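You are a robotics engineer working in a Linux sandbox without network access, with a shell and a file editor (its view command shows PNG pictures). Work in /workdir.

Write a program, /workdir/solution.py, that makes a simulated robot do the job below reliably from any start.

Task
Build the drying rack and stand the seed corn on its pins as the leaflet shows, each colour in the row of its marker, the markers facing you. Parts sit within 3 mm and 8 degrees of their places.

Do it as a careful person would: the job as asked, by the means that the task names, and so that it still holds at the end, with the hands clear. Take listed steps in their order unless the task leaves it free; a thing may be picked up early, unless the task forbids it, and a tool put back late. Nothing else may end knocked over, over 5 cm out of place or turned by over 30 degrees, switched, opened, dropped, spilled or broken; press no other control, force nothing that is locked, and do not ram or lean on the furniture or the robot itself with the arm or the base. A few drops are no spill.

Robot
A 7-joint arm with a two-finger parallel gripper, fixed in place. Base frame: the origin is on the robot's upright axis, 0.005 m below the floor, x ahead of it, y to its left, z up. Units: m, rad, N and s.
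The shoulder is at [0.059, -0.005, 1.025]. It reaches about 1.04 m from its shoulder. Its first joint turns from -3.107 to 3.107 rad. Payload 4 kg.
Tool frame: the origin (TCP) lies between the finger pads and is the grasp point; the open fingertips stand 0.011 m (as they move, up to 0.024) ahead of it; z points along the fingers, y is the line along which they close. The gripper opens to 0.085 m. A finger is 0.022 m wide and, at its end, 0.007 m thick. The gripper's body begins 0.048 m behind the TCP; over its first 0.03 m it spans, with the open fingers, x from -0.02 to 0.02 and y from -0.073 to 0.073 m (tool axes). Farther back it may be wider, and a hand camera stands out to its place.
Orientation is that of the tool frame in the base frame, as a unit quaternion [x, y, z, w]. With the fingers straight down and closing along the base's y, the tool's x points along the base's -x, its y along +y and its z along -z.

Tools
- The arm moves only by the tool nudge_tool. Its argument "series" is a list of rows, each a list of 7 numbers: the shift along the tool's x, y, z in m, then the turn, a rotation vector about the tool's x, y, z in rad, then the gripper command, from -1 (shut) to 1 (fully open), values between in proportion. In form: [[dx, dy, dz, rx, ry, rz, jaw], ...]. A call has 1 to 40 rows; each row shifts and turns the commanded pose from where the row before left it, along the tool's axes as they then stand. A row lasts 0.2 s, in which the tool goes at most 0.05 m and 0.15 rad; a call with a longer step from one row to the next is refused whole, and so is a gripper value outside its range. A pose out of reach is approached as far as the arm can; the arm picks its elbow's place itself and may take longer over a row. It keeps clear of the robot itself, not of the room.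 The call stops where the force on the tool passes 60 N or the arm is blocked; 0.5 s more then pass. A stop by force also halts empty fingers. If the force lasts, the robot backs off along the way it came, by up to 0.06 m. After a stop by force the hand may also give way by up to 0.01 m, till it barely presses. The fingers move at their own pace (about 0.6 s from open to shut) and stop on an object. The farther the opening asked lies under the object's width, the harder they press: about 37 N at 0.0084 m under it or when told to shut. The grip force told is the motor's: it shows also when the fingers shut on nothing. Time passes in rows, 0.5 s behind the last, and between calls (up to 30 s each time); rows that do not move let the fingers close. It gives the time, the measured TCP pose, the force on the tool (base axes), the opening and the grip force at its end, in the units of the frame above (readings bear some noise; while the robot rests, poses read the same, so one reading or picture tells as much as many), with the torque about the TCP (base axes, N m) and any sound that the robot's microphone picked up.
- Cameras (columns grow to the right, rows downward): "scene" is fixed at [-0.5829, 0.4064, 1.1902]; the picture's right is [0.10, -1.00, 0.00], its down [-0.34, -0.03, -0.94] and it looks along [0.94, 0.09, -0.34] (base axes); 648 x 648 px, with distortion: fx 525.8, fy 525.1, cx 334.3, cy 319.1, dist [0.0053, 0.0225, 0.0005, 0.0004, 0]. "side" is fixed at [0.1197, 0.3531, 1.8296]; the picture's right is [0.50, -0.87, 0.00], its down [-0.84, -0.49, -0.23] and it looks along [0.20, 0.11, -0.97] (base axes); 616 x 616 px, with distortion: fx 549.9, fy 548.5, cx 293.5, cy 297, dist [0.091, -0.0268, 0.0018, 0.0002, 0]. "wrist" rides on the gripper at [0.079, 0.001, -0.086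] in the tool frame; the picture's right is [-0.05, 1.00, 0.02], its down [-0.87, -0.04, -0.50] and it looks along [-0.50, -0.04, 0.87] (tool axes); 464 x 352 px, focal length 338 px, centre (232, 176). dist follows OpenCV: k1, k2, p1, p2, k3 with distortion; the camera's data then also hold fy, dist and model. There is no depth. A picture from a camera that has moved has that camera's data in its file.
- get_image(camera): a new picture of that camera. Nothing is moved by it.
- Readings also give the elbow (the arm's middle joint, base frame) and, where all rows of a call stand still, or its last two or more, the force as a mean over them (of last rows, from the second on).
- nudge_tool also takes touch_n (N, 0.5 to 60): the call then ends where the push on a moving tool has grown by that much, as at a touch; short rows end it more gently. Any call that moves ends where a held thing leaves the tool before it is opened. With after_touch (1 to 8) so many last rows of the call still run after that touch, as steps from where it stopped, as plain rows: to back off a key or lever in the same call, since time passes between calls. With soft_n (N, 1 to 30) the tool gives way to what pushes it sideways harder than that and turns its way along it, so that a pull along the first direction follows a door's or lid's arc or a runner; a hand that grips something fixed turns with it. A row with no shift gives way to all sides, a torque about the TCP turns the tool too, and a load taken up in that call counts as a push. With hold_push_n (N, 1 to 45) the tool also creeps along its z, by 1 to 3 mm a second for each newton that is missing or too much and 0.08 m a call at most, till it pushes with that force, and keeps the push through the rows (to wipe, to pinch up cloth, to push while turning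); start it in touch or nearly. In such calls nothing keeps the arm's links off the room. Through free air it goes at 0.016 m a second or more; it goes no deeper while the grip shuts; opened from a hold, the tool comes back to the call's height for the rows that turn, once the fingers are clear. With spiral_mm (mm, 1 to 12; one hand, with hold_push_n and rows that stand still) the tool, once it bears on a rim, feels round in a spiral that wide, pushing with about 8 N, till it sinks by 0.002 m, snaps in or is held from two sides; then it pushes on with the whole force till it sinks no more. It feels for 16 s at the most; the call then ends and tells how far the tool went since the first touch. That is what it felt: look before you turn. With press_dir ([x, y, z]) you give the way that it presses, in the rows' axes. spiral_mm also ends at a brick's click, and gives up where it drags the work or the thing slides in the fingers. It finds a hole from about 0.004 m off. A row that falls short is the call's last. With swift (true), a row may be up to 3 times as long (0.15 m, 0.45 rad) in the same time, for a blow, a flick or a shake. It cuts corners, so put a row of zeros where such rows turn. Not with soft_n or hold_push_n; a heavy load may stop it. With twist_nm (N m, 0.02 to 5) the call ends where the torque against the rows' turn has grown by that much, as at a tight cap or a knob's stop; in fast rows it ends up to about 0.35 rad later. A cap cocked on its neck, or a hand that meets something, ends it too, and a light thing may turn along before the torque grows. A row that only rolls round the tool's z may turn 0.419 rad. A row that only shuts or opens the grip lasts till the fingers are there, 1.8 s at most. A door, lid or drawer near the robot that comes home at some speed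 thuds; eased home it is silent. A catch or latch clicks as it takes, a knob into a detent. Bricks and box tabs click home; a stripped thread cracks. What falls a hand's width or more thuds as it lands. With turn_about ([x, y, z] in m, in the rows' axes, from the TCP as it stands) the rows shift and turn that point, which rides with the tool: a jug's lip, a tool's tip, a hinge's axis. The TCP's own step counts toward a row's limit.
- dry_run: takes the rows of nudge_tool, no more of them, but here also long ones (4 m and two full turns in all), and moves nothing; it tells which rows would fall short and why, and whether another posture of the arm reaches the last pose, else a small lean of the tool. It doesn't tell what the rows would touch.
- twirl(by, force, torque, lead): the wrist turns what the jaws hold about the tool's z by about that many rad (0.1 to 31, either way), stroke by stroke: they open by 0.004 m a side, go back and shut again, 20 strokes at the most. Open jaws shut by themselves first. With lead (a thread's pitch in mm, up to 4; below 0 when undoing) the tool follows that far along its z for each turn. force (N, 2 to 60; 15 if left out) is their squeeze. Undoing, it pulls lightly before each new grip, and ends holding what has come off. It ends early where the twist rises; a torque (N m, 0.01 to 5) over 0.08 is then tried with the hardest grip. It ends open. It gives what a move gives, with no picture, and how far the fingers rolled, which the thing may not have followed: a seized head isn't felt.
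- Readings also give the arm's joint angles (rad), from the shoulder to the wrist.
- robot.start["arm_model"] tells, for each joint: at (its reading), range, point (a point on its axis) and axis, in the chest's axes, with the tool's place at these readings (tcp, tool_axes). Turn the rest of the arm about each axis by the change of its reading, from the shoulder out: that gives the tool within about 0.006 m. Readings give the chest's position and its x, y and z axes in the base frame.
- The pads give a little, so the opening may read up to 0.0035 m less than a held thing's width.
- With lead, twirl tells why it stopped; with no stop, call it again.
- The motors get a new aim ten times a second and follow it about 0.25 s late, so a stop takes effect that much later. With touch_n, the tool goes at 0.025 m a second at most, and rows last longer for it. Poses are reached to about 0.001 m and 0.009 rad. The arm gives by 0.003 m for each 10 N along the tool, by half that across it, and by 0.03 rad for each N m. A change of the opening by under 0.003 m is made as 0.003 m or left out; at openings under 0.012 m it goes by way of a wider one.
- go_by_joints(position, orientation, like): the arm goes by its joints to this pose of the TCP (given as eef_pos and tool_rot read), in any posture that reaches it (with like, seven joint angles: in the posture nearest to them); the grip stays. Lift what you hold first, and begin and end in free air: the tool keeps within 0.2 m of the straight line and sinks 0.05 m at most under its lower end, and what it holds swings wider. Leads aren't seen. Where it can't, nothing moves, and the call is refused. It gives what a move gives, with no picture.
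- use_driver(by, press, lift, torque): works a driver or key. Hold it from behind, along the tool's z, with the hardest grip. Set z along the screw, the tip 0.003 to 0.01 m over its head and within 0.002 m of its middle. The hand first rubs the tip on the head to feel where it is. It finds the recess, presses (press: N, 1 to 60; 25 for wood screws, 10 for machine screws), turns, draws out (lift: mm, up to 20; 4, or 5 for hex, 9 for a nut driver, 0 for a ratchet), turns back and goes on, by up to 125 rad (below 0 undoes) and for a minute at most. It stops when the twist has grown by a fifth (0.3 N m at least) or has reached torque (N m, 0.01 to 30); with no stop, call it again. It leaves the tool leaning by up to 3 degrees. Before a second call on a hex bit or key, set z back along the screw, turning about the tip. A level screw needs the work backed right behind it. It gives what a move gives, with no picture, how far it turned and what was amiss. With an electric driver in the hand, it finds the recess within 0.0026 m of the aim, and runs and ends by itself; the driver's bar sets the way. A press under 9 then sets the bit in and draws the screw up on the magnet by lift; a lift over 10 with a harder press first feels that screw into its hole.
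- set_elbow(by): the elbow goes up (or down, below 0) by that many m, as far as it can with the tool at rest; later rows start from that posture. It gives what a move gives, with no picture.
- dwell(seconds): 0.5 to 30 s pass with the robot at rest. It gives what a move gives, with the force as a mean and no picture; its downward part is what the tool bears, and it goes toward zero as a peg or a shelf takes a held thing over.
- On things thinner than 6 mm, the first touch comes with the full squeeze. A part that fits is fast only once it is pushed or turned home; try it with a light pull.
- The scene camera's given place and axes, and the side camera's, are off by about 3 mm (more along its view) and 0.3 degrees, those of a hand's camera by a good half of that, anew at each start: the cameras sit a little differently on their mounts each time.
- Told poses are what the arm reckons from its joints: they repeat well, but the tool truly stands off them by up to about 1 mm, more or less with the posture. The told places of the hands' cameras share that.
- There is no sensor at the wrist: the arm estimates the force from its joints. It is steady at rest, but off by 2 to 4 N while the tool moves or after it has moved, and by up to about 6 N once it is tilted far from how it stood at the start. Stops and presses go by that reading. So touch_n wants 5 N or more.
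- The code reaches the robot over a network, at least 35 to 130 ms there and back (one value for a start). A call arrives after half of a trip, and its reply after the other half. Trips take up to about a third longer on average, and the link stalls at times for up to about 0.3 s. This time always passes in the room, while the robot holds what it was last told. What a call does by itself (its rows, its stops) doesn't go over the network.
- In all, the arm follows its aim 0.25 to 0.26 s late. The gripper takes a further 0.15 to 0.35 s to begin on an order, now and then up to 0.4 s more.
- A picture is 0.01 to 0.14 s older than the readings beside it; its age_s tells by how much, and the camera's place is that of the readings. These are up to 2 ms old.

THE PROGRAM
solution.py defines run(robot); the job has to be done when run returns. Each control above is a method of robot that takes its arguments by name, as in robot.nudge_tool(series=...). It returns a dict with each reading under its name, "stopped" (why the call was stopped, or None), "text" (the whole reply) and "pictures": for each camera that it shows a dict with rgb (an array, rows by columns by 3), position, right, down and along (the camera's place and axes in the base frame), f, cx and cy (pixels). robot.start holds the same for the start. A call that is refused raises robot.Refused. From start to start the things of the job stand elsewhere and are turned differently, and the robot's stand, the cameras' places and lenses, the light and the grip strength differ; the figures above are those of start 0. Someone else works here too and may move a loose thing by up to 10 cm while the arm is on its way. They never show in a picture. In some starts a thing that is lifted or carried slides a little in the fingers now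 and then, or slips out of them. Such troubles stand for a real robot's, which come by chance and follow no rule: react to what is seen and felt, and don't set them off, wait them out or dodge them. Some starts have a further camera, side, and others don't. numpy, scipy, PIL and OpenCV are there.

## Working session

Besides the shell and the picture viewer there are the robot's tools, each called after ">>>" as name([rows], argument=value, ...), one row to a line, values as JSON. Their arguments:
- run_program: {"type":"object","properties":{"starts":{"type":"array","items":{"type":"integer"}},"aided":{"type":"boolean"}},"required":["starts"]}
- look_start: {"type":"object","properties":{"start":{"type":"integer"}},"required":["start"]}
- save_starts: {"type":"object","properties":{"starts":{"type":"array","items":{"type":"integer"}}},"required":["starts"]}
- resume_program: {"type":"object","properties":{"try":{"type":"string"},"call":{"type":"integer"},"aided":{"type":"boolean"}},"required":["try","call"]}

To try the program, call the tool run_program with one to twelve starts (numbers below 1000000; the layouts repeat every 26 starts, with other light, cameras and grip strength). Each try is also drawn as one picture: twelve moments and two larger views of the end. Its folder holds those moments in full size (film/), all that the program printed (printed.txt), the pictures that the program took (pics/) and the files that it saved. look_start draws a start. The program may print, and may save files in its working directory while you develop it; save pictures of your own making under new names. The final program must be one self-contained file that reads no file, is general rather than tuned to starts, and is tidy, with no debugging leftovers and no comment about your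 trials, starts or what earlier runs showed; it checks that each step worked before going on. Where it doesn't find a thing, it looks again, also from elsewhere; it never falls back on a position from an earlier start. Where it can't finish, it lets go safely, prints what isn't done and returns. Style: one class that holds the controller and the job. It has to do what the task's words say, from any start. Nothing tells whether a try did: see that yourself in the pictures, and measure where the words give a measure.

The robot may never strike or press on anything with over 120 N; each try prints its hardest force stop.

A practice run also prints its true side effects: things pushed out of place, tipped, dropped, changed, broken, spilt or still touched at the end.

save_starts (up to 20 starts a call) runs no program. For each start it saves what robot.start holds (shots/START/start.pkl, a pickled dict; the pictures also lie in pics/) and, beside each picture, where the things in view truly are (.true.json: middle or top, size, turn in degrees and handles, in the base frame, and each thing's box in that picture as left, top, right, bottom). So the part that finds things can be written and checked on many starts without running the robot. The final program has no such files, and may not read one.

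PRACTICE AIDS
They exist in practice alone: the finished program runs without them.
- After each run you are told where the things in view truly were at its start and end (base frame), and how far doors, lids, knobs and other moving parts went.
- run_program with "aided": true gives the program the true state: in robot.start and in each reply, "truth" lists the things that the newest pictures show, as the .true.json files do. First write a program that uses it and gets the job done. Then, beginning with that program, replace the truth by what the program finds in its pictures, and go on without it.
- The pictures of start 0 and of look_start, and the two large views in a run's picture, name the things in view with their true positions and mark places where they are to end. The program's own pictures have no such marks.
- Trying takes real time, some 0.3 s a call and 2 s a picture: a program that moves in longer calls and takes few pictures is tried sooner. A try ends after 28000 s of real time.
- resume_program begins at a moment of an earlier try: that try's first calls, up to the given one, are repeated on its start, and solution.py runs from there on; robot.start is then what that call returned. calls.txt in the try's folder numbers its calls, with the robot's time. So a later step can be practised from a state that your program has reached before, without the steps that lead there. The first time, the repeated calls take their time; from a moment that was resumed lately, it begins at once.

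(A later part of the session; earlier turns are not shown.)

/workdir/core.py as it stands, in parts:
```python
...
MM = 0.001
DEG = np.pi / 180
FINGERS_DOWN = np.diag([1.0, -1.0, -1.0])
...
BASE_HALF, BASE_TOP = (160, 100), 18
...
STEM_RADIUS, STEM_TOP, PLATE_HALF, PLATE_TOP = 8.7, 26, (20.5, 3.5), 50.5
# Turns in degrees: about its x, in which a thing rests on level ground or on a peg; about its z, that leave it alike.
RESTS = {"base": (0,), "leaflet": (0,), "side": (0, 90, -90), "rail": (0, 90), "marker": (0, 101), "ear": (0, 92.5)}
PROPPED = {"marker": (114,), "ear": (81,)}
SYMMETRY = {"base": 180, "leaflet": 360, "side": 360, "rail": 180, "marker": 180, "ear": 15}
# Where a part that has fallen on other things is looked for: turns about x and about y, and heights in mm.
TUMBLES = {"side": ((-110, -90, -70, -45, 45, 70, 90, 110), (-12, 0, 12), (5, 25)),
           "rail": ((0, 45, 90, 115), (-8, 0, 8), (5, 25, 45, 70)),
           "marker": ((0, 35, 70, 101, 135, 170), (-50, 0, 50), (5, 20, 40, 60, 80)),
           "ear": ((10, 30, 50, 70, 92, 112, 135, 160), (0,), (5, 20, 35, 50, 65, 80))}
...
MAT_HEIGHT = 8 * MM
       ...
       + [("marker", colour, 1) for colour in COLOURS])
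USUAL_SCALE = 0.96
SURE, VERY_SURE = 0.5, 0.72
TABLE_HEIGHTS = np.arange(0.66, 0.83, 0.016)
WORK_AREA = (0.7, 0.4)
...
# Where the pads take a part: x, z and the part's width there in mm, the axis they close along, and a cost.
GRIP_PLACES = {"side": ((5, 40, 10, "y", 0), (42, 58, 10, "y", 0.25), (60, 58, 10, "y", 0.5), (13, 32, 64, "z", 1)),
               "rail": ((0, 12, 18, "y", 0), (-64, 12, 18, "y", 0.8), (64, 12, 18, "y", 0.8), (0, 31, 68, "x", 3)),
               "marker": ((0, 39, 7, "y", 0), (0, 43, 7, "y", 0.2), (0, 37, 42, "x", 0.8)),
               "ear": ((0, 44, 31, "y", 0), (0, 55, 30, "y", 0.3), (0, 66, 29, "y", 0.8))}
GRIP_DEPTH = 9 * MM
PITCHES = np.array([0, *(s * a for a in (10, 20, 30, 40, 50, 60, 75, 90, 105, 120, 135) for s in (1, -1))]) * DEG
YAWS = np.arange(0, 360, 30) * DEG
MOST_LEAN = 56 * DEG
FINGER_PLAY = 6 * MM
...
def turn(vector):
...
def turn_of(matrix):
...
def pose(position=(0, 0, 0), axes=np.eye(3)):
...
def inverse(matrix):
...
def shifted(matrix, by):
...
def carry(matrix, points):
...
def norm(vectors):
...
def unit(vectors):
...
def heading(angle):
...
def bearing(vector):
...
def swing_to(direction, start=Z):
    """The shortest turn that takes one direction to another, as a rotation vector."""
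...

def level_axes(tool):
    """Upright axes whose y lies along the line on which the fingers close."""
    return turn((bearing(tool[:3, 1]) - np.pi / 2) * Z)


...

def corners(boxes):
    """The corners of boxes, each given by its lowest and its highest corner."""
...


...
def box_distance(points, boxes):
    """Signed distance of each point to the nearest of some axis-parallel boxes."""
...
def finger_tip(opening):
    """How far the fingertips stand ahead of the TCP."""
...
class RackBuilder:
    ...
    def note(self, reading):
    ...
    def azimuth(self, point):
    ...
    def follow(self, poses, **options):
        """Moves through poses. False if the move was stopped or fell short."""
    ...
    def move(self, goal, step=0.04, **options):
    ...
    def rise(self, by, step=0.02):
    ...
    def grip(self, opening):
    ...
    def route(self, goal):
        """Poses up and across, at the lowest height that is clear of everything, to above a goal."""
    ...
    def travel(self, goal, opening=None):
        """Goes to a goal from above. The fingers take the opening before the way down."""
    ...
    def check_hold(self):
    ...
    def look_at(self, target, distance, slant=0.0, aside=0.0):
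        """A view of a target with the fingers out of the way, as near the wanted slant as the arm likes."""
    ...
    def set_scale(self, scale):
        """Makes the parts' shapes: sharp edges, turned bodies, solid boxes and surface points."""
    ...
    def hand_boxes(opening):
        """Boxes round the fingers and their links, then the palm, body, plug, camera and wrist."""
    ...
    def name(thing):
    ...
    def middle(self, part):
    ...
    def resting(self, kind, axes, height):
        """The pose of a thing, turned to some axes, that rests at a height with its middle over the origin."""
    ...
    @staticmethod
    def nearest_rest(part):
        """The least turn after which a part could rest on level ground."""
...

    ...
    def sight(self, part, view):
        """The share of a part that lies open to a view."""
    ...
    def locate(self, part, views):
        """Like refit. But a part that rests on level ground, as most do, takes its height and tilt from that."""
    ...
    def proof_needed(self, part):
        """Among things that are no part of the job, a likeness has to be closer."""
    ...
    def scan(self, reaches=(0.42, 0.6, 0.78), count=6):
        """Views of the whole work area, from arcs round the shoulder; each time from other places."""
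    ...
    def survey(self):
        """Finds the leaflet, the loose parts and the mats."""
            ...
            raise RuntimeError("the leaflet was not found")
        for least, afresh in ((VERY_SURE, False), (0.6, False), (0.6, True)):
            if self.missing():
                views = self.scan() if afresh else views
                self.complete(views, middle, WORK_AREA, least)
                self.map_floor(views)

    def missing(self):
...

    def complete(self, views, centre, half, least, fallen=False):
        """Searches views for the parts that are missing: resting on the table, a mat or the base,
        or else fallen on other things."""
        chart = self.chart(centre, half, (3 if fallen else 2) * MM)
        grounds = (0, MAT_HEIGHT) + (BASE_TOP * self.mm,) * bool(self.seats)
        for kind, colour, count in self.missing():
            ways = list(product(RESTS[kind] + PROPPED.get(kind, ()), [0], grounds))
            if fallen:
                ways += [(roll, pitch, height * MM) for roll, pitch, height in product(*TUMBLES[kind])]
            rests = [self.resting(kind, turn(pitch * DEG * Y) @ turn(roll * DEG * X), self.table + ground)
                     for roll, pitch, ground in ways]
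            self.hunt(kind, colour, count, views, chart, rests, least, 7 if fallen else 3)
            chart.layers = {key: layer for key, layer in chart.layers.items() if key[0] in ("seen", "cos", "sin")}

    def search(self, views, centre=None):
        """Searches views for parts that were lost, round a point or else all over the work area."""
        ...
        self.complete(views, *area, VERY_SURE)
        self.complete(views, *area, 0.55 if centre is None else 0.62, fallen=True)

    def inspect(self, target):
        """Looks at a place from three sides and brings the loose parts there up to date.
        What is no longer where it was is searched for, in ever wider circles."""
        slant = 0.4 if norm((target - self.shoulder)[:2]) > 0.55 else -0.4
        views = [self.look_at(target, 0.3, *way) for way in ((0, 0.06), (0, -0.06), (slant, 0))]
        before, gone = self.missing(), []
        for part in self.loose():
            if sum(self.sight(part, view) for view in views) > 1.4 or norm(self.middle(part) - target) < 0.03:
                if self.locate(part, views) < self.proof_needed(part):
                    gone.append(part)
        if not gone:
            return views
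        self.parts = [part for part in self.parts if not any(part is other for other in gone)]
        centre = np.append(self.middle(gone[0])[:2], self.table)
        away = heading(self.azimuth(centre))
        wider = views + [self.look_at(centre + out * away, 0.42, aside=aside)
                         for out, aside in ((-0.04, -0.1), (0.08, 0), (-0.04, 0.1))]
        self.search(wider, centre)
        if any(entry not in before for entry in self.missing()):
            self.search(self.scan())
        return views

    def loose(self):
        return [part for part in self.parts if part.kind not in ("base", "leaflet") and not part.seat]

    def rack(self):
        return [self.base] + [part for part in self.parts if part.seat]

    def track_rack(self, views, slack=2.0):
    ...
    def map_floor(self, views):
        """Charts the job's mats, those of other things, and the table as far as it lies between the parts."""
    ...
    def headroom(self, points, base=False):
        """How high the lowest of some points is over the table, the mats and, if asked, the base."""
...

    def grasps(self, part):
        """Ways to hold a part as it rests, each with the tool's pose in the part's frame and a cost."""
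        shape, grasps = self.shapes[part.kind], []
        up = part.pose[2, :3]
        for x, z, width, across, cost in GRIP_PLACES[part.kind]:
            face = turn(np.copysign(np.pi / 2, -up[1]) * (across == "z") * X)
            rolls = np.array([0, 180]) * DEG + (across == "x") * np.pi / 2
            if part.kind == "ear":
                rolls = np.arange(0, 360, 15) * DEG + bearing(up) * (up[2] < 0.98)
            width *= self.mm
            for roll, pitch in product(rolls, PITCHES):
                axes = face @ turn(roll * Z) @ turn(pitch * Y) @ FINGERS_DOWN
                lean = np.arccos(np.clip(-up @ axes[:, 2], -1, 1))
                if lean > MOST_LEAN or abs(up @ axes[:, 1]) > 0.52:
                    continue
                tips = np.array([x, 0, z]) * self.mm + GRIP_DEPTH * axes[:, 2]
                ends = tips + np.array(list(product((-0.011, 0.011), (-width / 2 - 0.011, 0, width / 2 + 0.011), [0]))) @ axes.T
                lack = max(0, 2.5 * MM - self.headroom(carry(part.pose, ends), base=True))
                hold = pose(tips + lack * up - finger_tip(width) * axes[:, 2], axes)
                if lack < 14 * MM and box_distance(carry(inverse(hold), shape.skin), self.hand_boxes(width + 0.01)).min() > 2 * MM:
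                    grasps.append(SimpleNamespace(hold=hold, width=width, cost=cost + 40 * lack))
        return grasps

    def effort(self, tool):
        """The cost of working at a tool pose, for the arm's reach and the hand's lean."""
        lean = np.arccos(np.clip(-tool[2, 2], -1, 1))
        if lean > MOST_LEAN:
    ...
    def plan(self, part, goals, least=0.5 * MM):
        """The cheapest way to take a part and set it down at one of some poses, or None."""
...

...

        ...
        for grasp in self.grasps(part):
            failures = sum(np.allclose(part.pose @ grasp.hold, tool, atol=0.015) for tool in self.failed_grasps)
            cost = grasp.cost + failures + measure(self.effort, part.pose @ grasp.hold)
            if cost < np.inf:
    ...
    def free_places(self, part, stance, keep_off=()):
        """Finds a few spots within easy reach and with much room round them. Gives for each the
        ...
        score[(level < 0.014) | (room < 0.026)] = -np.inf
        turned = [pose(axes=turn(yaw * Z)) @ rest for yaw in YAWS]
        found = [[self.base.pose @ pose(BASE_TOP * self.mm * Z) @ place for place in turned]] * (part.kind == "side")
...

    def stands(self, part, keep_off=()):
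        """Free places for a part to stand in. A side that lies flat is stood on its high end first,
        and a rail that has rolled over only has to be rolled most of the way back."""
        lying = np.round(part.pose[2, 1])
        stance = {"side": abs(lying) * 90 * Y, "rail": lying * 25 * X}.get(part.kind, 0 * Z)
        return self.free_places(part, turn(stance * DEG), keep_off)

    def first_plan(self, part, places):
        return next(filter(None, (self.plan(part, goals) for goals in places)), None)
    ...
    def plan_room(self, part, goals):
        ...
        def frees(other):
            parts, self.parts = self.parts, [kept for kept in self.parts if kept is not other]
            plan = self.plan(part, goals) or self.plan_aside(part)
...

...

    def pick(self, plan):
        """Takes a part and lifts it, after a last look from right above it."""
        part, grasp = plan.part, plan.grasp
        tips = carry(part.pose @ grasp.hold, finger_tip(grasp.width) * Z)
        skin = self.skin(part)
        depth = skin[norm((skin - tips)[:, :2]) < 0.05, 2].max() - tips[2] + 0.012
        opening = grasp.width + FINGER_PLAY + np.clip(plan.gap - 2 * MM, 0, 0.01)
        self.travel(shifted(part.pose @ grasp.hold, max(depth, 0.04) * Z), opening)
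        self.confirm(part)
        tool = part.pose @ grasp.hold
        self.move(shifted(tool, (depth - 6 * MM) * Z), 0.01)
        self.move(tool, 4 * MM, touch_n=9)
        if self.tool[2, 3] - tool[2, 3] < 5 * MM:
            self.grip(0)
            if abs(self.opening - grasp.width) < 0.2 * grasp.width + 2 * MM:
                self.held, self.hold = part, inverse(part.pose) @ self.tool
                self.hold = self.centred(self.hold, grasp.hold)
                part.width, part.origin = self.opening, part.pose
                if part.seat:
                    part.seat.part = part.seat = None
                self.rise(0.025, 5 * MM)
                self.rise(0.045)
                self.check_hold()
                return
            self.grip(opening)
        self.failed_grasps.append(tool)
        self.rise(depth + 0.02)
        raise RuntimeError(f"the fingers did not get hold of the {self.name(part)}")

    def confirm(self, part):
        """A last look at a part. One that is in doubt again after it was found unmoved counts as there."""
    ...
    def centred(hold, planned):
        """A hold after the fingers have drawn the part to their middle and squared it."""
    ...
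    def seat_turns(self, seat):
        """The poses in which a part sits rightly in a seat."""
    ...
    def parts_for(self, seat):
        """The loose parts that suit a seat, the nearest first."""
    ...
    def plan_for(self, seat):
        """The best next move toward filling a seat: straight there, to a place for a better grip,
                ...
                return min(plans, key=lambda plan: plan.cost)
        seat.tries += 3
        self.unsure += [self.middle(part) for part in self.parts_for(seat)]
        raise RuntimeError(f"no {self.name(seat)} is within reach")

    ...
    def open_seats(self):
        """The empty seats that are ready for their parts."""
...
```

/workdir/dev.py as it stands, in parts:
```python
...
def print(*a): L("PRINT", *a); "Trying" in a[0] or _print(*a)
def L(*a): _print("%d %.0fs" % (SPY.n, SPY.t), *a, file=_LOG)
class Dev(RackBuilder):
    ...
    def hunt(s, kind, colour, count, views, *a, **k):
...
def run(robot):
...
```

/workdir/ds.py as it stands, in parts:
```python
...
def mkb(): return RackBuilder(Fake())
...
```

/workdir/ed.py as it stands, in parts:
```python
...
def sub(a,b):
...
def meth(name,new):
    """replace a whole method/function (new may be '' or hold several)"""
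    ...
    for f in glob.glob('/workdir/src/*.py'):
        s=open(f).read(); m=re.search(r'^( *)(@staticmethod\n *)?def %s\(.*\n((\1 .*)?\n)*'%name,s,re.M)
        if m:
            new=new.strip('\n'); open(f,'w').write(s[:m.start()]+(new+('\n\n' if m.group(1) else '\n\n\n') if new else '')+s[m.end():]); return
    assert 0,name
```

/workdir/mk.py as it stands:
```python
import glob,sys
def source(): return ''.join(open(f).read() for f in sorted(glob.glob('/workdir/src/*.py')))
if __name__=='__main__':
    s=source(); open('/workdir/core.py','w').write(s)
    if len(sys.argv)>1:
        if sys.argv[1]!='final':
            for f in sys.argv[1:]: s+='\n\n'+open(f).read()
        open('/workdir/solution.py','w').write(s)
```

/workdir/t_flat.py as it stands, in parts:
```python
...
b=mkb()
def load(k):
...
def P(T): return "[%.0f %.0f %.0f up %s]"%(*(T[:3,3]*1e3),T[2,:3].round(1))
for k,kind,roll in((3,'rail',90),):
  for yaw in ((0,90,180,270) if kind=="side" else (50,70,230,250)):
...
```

```bash
cd /workdir && cp -r src src_015 && cat > e.py <<'E'
from ed import *
sub('''# Turns in degrees: about its x, in which a thing rests on level ground or on a peg; about its z, that leave it alike.
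RESTS = {"base": (0,), "leaflet": (0,), "side": (0, 90, -90), "rail": (0, 90), "marker": (0, 101), "ear": (0, 92.5)}
PROPPED = {"marker": (114,), "ear": (81,)}
SYMMETRY = {"base": 180, "leaflet": 360, "side": 360, "rail": 180, "marker": 180, "ear": 15}
# Where a part that has fallen on other things is looked for: turns about x and about y, and heights in mm.
TUMBLES = {"side": ((-110, -90, -70, -45, 45, 70, 90, 110), (-12, 0, 12), (5, 25)),
           "rail": ((0, 45, 90, 115), (-8, 0, 8), (5, 25, 45, 70)),
''','''# The turn about its z, in degrees, that leaves a thing alike.
SYMMETRY = {"base": 180, "leaflet": 360, "side": 360, "rail": 180, "marker": 180, "ear": 15}
# Turns about x and then y, in degrees, in which a part rests on level ground or propped on a peg.
RESTS = {"side": [(0, 0), (90, 0), (-90, 0)], "rail": [(0, 0), (90, 0)], "ear": [(0, 0), (92.5, 0)],
         "marker": [(0, 0), (101, 0), (0, 65), (0, 90), (180, 0)]}
PROPPED = {"marker": [(114, 0)], "ear": [(81, 0)]}
# Where a part that has fallen on other things is looked for: turns about x and about y, and heights in mm.
TUMBLES = {"side": ((-110, -90, -70, -45, -20, 20, 45, 70, 90, 110), (-12, 0, 12), (5, 25)),
           "rail": ((0, 45, 90, 125), (-16, -8, 0, 8, 16), (5, 25, 45, 70)),
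''')
sub('''USUAL_SCALE = 0.96
SURE, VERY_SURE = 0.5, 0.72''','''USUAL_SCALE = 0.96
LIKELY, SURE, VERY_SURE = 0.5, 0.63, 0.72''')
import re
for f in glob.glob('/workdir/src/[1-9]*.py'):
    s=open(f).read(); open(f,'w').write(re.sub(r'(?<!_)SURE','LIKELY',s))
sub('''GRIP_PLACES = {"side": ((5, 40, 10, "y", 0), (42, 58, 10, "y", 0.25), (60, 58, 10, "y", 0.5), (13, 32, 64, "z", 1)),''',
'''GRIP_PLACES = {"side": ((5, 40, 10, "y", 0), (42, 58, 10, "y", 0.25), (60, 58, 10, "y", 0.5), (13, 32, 64, "z", 1),
                        (57, 76, 56, "x", 2)),''')
sub('''(0, 37, 42, "x", 0.8)),
               "ear": ((0, 44, 31, "y", 0), (0, 55, 30, "y", 0.3), (0, 66, 29, "y", 0.8))}''','''(0, 37, 42, "x", 0.8), (0, 44, 42, "x", 1.2),
                          (0, 11, 17.4, "x", 1.5)),
               "ear": ((0, 44, 31, "y", 0), (0, 55, 30, "y", 0.3), (0, 66, 29, "y", 0.8), (0, 31, 31, "y", 1.5))}''')
sub('''def level_axes(tool):''','''def tipped(roll, pitch):
    """Axes turned by so many degrees about x and then about y."""
    return turn(pitch * DEG * Y) @ turn(roll * DEG * X)


def way_out(axes, up=Z):
    """The steepest way along which open fingers leave a thing that lies between them."""
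    return unit(up - (up @ axes[:3, 1]) * axes[:3, 1])


def level_axes(tool):''')
meth('nearest_rest','''
    @staticmethod
    def nearest_rest(part):
        """The least turn after which a part could rest on level ground."""
        up, ups = part.pose[2, :3], np.array([tipped(*rest)[2] for rest in RESTS[part.kind]])
        ups[:, :2] = norm(ups[:, None, :2]) * unit(up[:2]) if part.kind == "ear" else np.copysign(ups[:, :2], up[:2])
        return turn(min((swing_to(Z, part.pose[:3, :3] @ up) for up in ups), key=norm))
''')
meth('complete','''
    def complete(self, views, centre, half, least, fallen=False):
        """Searches views for the parts that are missing: resting on the table, a mat or the base,
        or else fallen on other things."""
        chart = self.chart(centre, half, (3 if fallen else 2) * MM)
        grounds = (0, MAT_HEIGHT) + (BASE_TOP * self.mm,) * bool(self.seats)
        for kind, colour, count in self.missing():
            ways = list(product(RESTS[kind] + PROPPED.get(kind, []), grounds))
            if fallen:
                ways += [((roll, pitch), height * MM) for roll, pitch, height in product(*TUMBLES[kind])]
            rests = [self.resting(kind, tipped(*rest), self.table + ground) for rest, ground in ways]
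            self.hunt(kind, colour, count, views, chart, rests, least, 7 if fallen else 3)
            chart.layers = {key: layer for key, layer in chart.layers.items() if key[0] in ("seen", "cos", "sin")}
''')
sub('''        for least, afresh in ((VERY_SURE, False), (0.6, False), (0.6, True)):
            if self.missing():
                views = self.scan() if afresh else views
                self.complete(views, middle, WORK_AREA, least)
                self.map_floor(views)
''','''        for least, afresh in ((VERY_SURE, False), (SURE, False), (SURE, True)):
            if self.missing():
                views = self.scan() if afresh else views
                self.complete(views, middle, WORK_AREA, least)
                self.map_floor(views)
''')
sub('''        self.complete(views, *area, 0.55 if centre is None else 0.62, fallen=True)
''','''        self.complete(views, *area, SURE - 0.03 * max(0, self.scans - 2) * (centre is None), fallen=True)
''')
meth('inspect','''
    def inspect(self, target):
        """Looks at a place from three sides and brings the loose parts there up to date.
        What is no longer where it was is searched for, in ever wider circles."""
        slant = 0.4 if norm((target - self.shoulder)[:2]) > 0.55 else -0.4
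        views = [self.look_at(target, 0.3, *way) for way in ((0, 0.06), (0, -0.06), (slant, 0))]
        count, gone, vague = len(self.parts), [], []
        for part in self.loose():
            aimed_at = norm(self.middle(part) - target) < 0.03
            if aimed_at or sum(self.sight(part, view) for view in views) > 1.4:
                score = self.locate(part, views)
                if score < self.proof_needed(part):
                    gone.append(part)
                elif aimed_at and score < SURE:
                    vague.append(part)
        if gone or vague:
            self.parts = without(self.parts, gone + vague)
            centre = np.append(self.middle((vague + gone)[0])[:2], self.table)
            away = heading(self.azimuth(centre))
            wider = views + [self.look_at(centre + out * away, 0.42, aside=aside)
                             for out, aside in ((-0.04, -0.1), (0.08, 0), (-0.04, 0.1))]
            self.search(wider, centre)
            lacking = [(kind, colour) for kind, colour, _ in self.missing()]
            self.parts += [part for part in vague[:1] if (part.kind, part.colour) in lacking]
            if len(self.parts) < count:
                self.search(self.scan())
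        return views
''')
sub('''def corners(boxes):''','''def without(things, others):
    return [thing for thing in things if not any(thing is other for other in others)]


def corners(boxes):''')
sub('''[kept for kept in self.parts if kept is not other]''','''without(self.parts, [other])''')
meth('grasps','''
    def grasps(self, part):
        """Ways to hold a part as it rests, each with the tool's pose in the part's frame and a cost.
        A way that has failed costs more, and is left out after a second time."""
        shape, up, grasps = self.shapes[part.kind], part.pose[2, :3], []
        for x, z, width, across, cost in GRIP_PLACES[part.kind]:
            place, width = np.array([x, 0, z]) * self.mm, width * self.mm
            ends = np.array(list(product((-0.011, 0.011), (-width / 2 - 0.011, 0, width / 2 + 0.011), [GRIP_DEPTH])))
            face = turn(np.copysign(np.pi / 2, -up[1]) * (across == "z") * X)
            rolls = np.array([0, 180]) * DEG + (across == "x") * np.pi / 2
            if part.kind == "ear":
                rolls = np.arange(0, 360, 15) * DEG + bearing(up) * (up[2] < 0.98)
            for roll, pitch in product(rolls, PITCHES):
                axes = face @ turn(roll * Z) @ turn(pitch * Y) @ FINGERS_DOWN
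                if -up @ axes[:, 2] < np.cos(MOST_LEAN) or part.kind == "ear" and abs(up @ axes[:, 1]) > 0.52:
                    continue
                pads, out = part.pose @ pose(place, axes), way_out(axes, up)
                failures = sum(norm((pads - failed)[:3, 3]) < 5 * MM and abs(pads[:3, 1] @ failed[:3, 1]) > 0.8
                               for failed in self.failed_grasps)
                lack = max(0, 2.5 * MM - self.headroom(carry(pads, ends), base=True)) / (out @ up)
                hold = pose(place + lack * out + (GRIP_DEPTH - finger_tip(width)) * axes[:, 2], axes)
                room = box_distance(carry(inverse(hold), shape.skin), self.hand_boxes(width + 0.01)).min()
                if failures < 2 and lack < 14 * MM and room > 2 * MM:
                    grasps.append(SimpleNamespace(hold=hold, pads=pads, width=width, cost=cost + 40 * lack + failures))
        return grasps
''')
sub('''            failures = sum(np.allclose(part.pose @ grasp.hold, tool, atol=0.015) for tool in self.failed_grasps)
            cost = grasp.cost + failures + measure''','''            cost = grasp.cost + measure''')
sub('''PITCHES = np.array([0, *(s * a for a in (10, 20, 30, 40, 50, 60, 75, 90, 105, 120, 135) for s in (1, -1))]) * DEG''',
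'''PITCHES = np.array([0, 180, *(s * a for a in (*range(10, 60, 10), *range(60, 180, 15)) for s in (1, -1))]) * DEG''')
meth('stands','''
    def stands(self, part, keep_off=()):
        """Free places for a part to stand in. A marker that stands on its head is laid on its edge first,
        and a rail that has rolled over only has to be rolled most of the way back."""
        _, lying, standing = np.round(part.pose[2, :3])
        stance = {"marker": (0, 90 * (standing < 0)), "rail": (25 * lying, 0)}.get(part.kind, (0, 0))
        return self.free_places(part, tipped(*stance), keep_off)
''')
meth('pick','''
    def pick(self, plan):
        """Takes a part and lifts it, after a last look from right above it."""
        part, grasp = plan.part, plan.grasp
        tool, skin = part.pose @ grasp.hold, self.skin(part)
        tips, out = carry(tool, finger_tip(grasp.width) * Z), way_out(tool)
        depth = ((skin[norm(np.cross(skin - tips, out)) < 0.05] - tips) @ out).max() + 0.012
        opening = grasp.width + FINGER_PLAY + np.clip(plan.gap - 2 * MM, 0, 0.01)
        self.travel(shifted(tool, max(depth, 0.04) * out), opening)
        self.confirm(part)
        tool = part.pose @ grasp.hold
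        self.move(shifted(tool, (depth - 6 * MM) * out), 0.01)
        self.move(tool, 4 * MM, touch_n=9)
        if (self.tool - tool)[:3, 3] @ out < 5 * MM:
            self.grip(0)
            if abs(self.opening - grasp.width) < 0.2 * grasp.width + 2 * MM:
                self.held, self.hold = part, self.centred(inverse(part.pose) @ self.tool, grasp.hold)
                part.width, part.origin = self.opening, part.pose
                if part.seat:
                    part.seat.part = part.seat = None
                self.rise(0.025, 5 * MM)
                self.rise(0.045)
                self.check_hold()
                return
            self.grip(opening)
        self.failed_grasps.append(grasp.pads)
        self.move(shifted(self.tool, (depth + 0.02) * out), 0.02)
        raise RuntimeError(f"the fingers did not get hold of the {self.name(part)}")
''')
sub('''        seat.tries += 3
''','''        seat.tries += 3
        self.failed_grasps.clear()
''')
E
python3 e.py && python3 mk.py && cat > t_lean.py <<'E'
from ds import *
import time,sys
def P(T): return "[%.0f %.0f %.0f up %s]"%(*(T[:3,3]*1e3),T[2,:3].round(1))
for r in sys.argv[1:]:
    states,floor=pickle.load(open('runs/%s/states.pkl'%r,'rb')); b=mkb()
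    b.__dict__.update(pickle.loads([s for s in states if s[1]=='fill'][-1][2])); b.floor=floor; b.set_scale(b.scale); b.failed_grasps=[]
    seat=b.open_seats()[0]; o=[]; t=time.time(); print(r,[P(p.pose) for p in b.parts_for(seat)])
    for i in range(6):
        try: pl=b.plan_for(seat)
        except RuntimeError as e: o.append('FAIL'); break
        o.append('%s c%.1f g%.0f w%.0f %s'%(pl.part.kind,pl.cost,pl.gap*1e3,pl.grasp.width*1e3,P(pl.goal))); pl.part.pose=pl.goal
        if any(np.allclose(pl.goal,g) for g in b.seat_turns(seat)): break
    print('%.0fs'%(time.time()-t),*o)
E
export OMP_NUM_THREADS=1; python3 t_lean.py 015_start52 015_start53; sed -i "s/for k,kind,roll in((3,'rail',90),):/for k,kind,roll in((0,'side',90),(1,'side',-90),(3,'rail',90)):/" t_flat.py; python3 t_flat.py
```

```text
015_start52 ['[93 723 753 up [-0.  -0.8  0.7]]']
0s side c2.6 g12 w54 [192 588 752 up [-0.  0.  1.]]
015_start53 ['[335 444 750 up [-0.  -0.7  0.7]]']
0s side c2.7 g14 w55 [367 422 756 up [-0. -0.  1.]]
side 90 0 6s side c11.1 w60 [251 471 763 up [-0.  1. -0.]] side c5.2 w53 [389 375 749 up [-0.  0.  1.]]
side 90 90 0s side c5.2 w53 [389 375 749 up [-0.  0.  1.]]
side 90 180 6s side c11.1 w60 [251 471 763 up [-0.  1. -0.]] side c5.2 w53 [389 375 749 up [-0.  0.  1.]]
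side 90 270 0s side c5.2 w53 [389 375 749 up [-0.  0.  1.]]
side -90 0 6s side c11.3 w60 [327 444 764 up [ 0. -1.  0.]] side c5.3 w53 [181 520 749 up [-0.  0.  1.]]
side -90 90 0s side c5.3 w53 [181 520 749 up [-0.  0.  1.]]
side -90 180 7s side c11.3 w60 [327 444 764 up [ 0. -1.  0.]] side c5.3 w53 [181 520 749 up [-0.  0.  1.]]
side -90 270 6s side c11.3 w60 [252 471 764 up [ 0. -1. -0.]] side c5.3 w53 [181 520 749 up [-0.  0.  1.]]
rail 90 50 3s FAIL
rail 90 70 4s FAIL
rail 90 230 3s FAIL
rail 90 250 2s rail c5.1 w64 [46 594 754 up [0.  0.4 0.9]] rail c0.5 w17 [287 447 797 up [-0. -0.  1.]]
```

```bash
cd /workdir && cat > e.py <<'E'
from ed import *
sub('''(64, 12, 18, "y", 0.8), (0, 31, 68, "x", 3)),''','''(64, 12, 18, "y", 0.8), (0, 9, 18, "z", 1),
                        (0, 31, 68, "x", 3)),''')
sub('''turned = [pose(axes=turn(yaw * Z)) @ rest for yaw in YAWS]''','''turned = [pose(axes=turn(yaw * Z)) @ rest for yaw in YAWS + bearing(part.pose[:3, 0])]''')
E
python3 e.py && python3 mk.py; export OMP_NUM_THREADS=1; sed -i "s/for k,kind,roll in((0,'side',90),(1,'side',-90),(3,'rail',90)):/for k,kind,roll in((2,'rail',90),(3,'rail',90),(4,'rail',90)):/" t_flat.py; python3 t_flat.py
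```

```text
rail 90 50 9s rail c9.5 w17 [220 704 751 up [0. 1. 0.]] rail c5.5 w64 [254 403 773 up [-0. -0.  1.]]
rail 90 70 17s rail c24.1 w17 [33 590 759 up [0. 1. 0.]] rail c9.5 w17 [220 704 751 up [0. 1. 0.]] rail c5.5 w64 [254 403 773 up [-0. -0.  1.]]
rail 90 230 9s rail c9.5 w17 [220 704 751 up [0. 1. 0.]] rail c5.5 w64 [254 403 773 up [-0. -0.  1.]]
rail 90 250 0s rail c5.5 w64 [254 403 773 up [-0. -0.  1.]]
rail 90 50 10s rail c10.7 w17 [41 604 759 up [0. 1. 0.]] rail c6.5 w64 [48 596 754 up [0.  0.4 0.9]] rail c0.5 w17 [287 447 797 up [-0. -0.  1.]]
rail 90 70 18s rail c24.1 w17 [47 607 759 up [0. 1. 0.]] rail c10.7 w17 [41 604 759 up [0. 1. 0.]] rail c6.5 w64 [48 596 754 up [0.  0.4 0.9]] rail c0.5 w17 [287 447 797 up [-0. -0.  1.]]
rail 90 230 10s rail c10.7 w17 [41 604 759 up [0. 1. 0.]] rail c6.5 w64 [48 596 754 up [0.  0.4 0.9]] rail c0.5 w17 [287 447 797 up [-0. -0.  1.]]
rail 90 250 2s rail c5.1 w64 [60 587 754 up [0.  0.4 0.9]] rail c0.5 w17 [287 447 797 up [-0. -0.  1.]]
rail 90 50 11s rail c9.7 w17 [27 616 759 up [0. 1. 0.]] rail c5.5 w64 [46 599 754 up [0.  0.4 0.9]] rail c0.5 w17 [317 493 819 up [-0.  0.  1.]]
rail 90 70 12s rail c9.4 w17 [57 598 759 up [0. 1. 0.]] rail c4.9 w64 [47 600 754 up [0.  0.4 0.9]] rail c0.5 w17 [317 493 819 up [-0.  0.  1.]]
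rail 90 230 12s rail c9.4 w17 [220 704 751 up [0. 1. 0.]] rail c4.6 w64 [47 605 754 up [0.  0.4 0.9]] rail c0.6 w17 [317 493 819 up [-0.  0.  1.]]
rail 90 250 13s rail c9.0 w17 [57 598 759 up [0. 1. 0.]] rail c4.9 w64 [47 600 754 up [0.  0.4 0.9]] rail c0.5 w17 [317 493 819 up [-0.  0.  1.]]
```

```bash
cd /workdir && cat > x_drop2.py <<'E'
class Dropper(Dev):
    def travel(s, goal, opening=None):
        if s.held and _sys._getframe(1).f_code.co_name == "insert":
            k = [q is s.cur for q in s.seats].index(True)
            if k in s.drops:
                s.drops.remove(k)
                if s.held.kind == "rail":
                    s.rise(0.03); ax = s.held.pose[:3, 0]
                    G = [pose(s.tool[:3, 3], turn(w * 0.9 * ax) @ s.tool[:3, :3]) for w in (1, -1)]; s.move(min(G, key=s.strain)); R = [s.tool] * 3; n = 1
                else:
                    R = s.route(goal); n = max(1, int(len(R) * s.rng.uniform(*WHERE)) - 2)
                steps = [inverse(a) @ b for a, b in zip([s.tool] + R, R)][:n + 2] + [np.eye(4)] * 2
                rows = [[float(v) for v in (*st[:3, 3], *turn_of(st), -1 if i < n else min(1, (s.opening + .02) / .0425 - 1))] for i, st in enumerate(steps)]
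                s.note(s.robot.nudge_tool(series=rows[:40])); s.follow([s.tool] * 2)
                L("DROP", k, s.name(s.held), n, len(R), P(s.held.pose)); s.check_hold()
        super().travel(goal, opening)
    def fill(s, seat):
        s.cur = seat; super().fill(seat)
        if SPY.t > 4000: raise SystemError("too long")
WHERE = (0.0, 0.6)
def main(b):
    b.__class__ = Dropper; b.rng = np.random.default_rng(int(abs(b.tool[:3, 3]).sum() * 1e6))
    b.drops = [b.rng.integers(0, 2), b.rng.integers(2, 5), b.rng.integers(5, 8), b.rng.integers(8, 17)]; L("drops", b.drops); b.run()
E
python3 mk.py dev.py x_drop2.py
```

```text
(no output)
```

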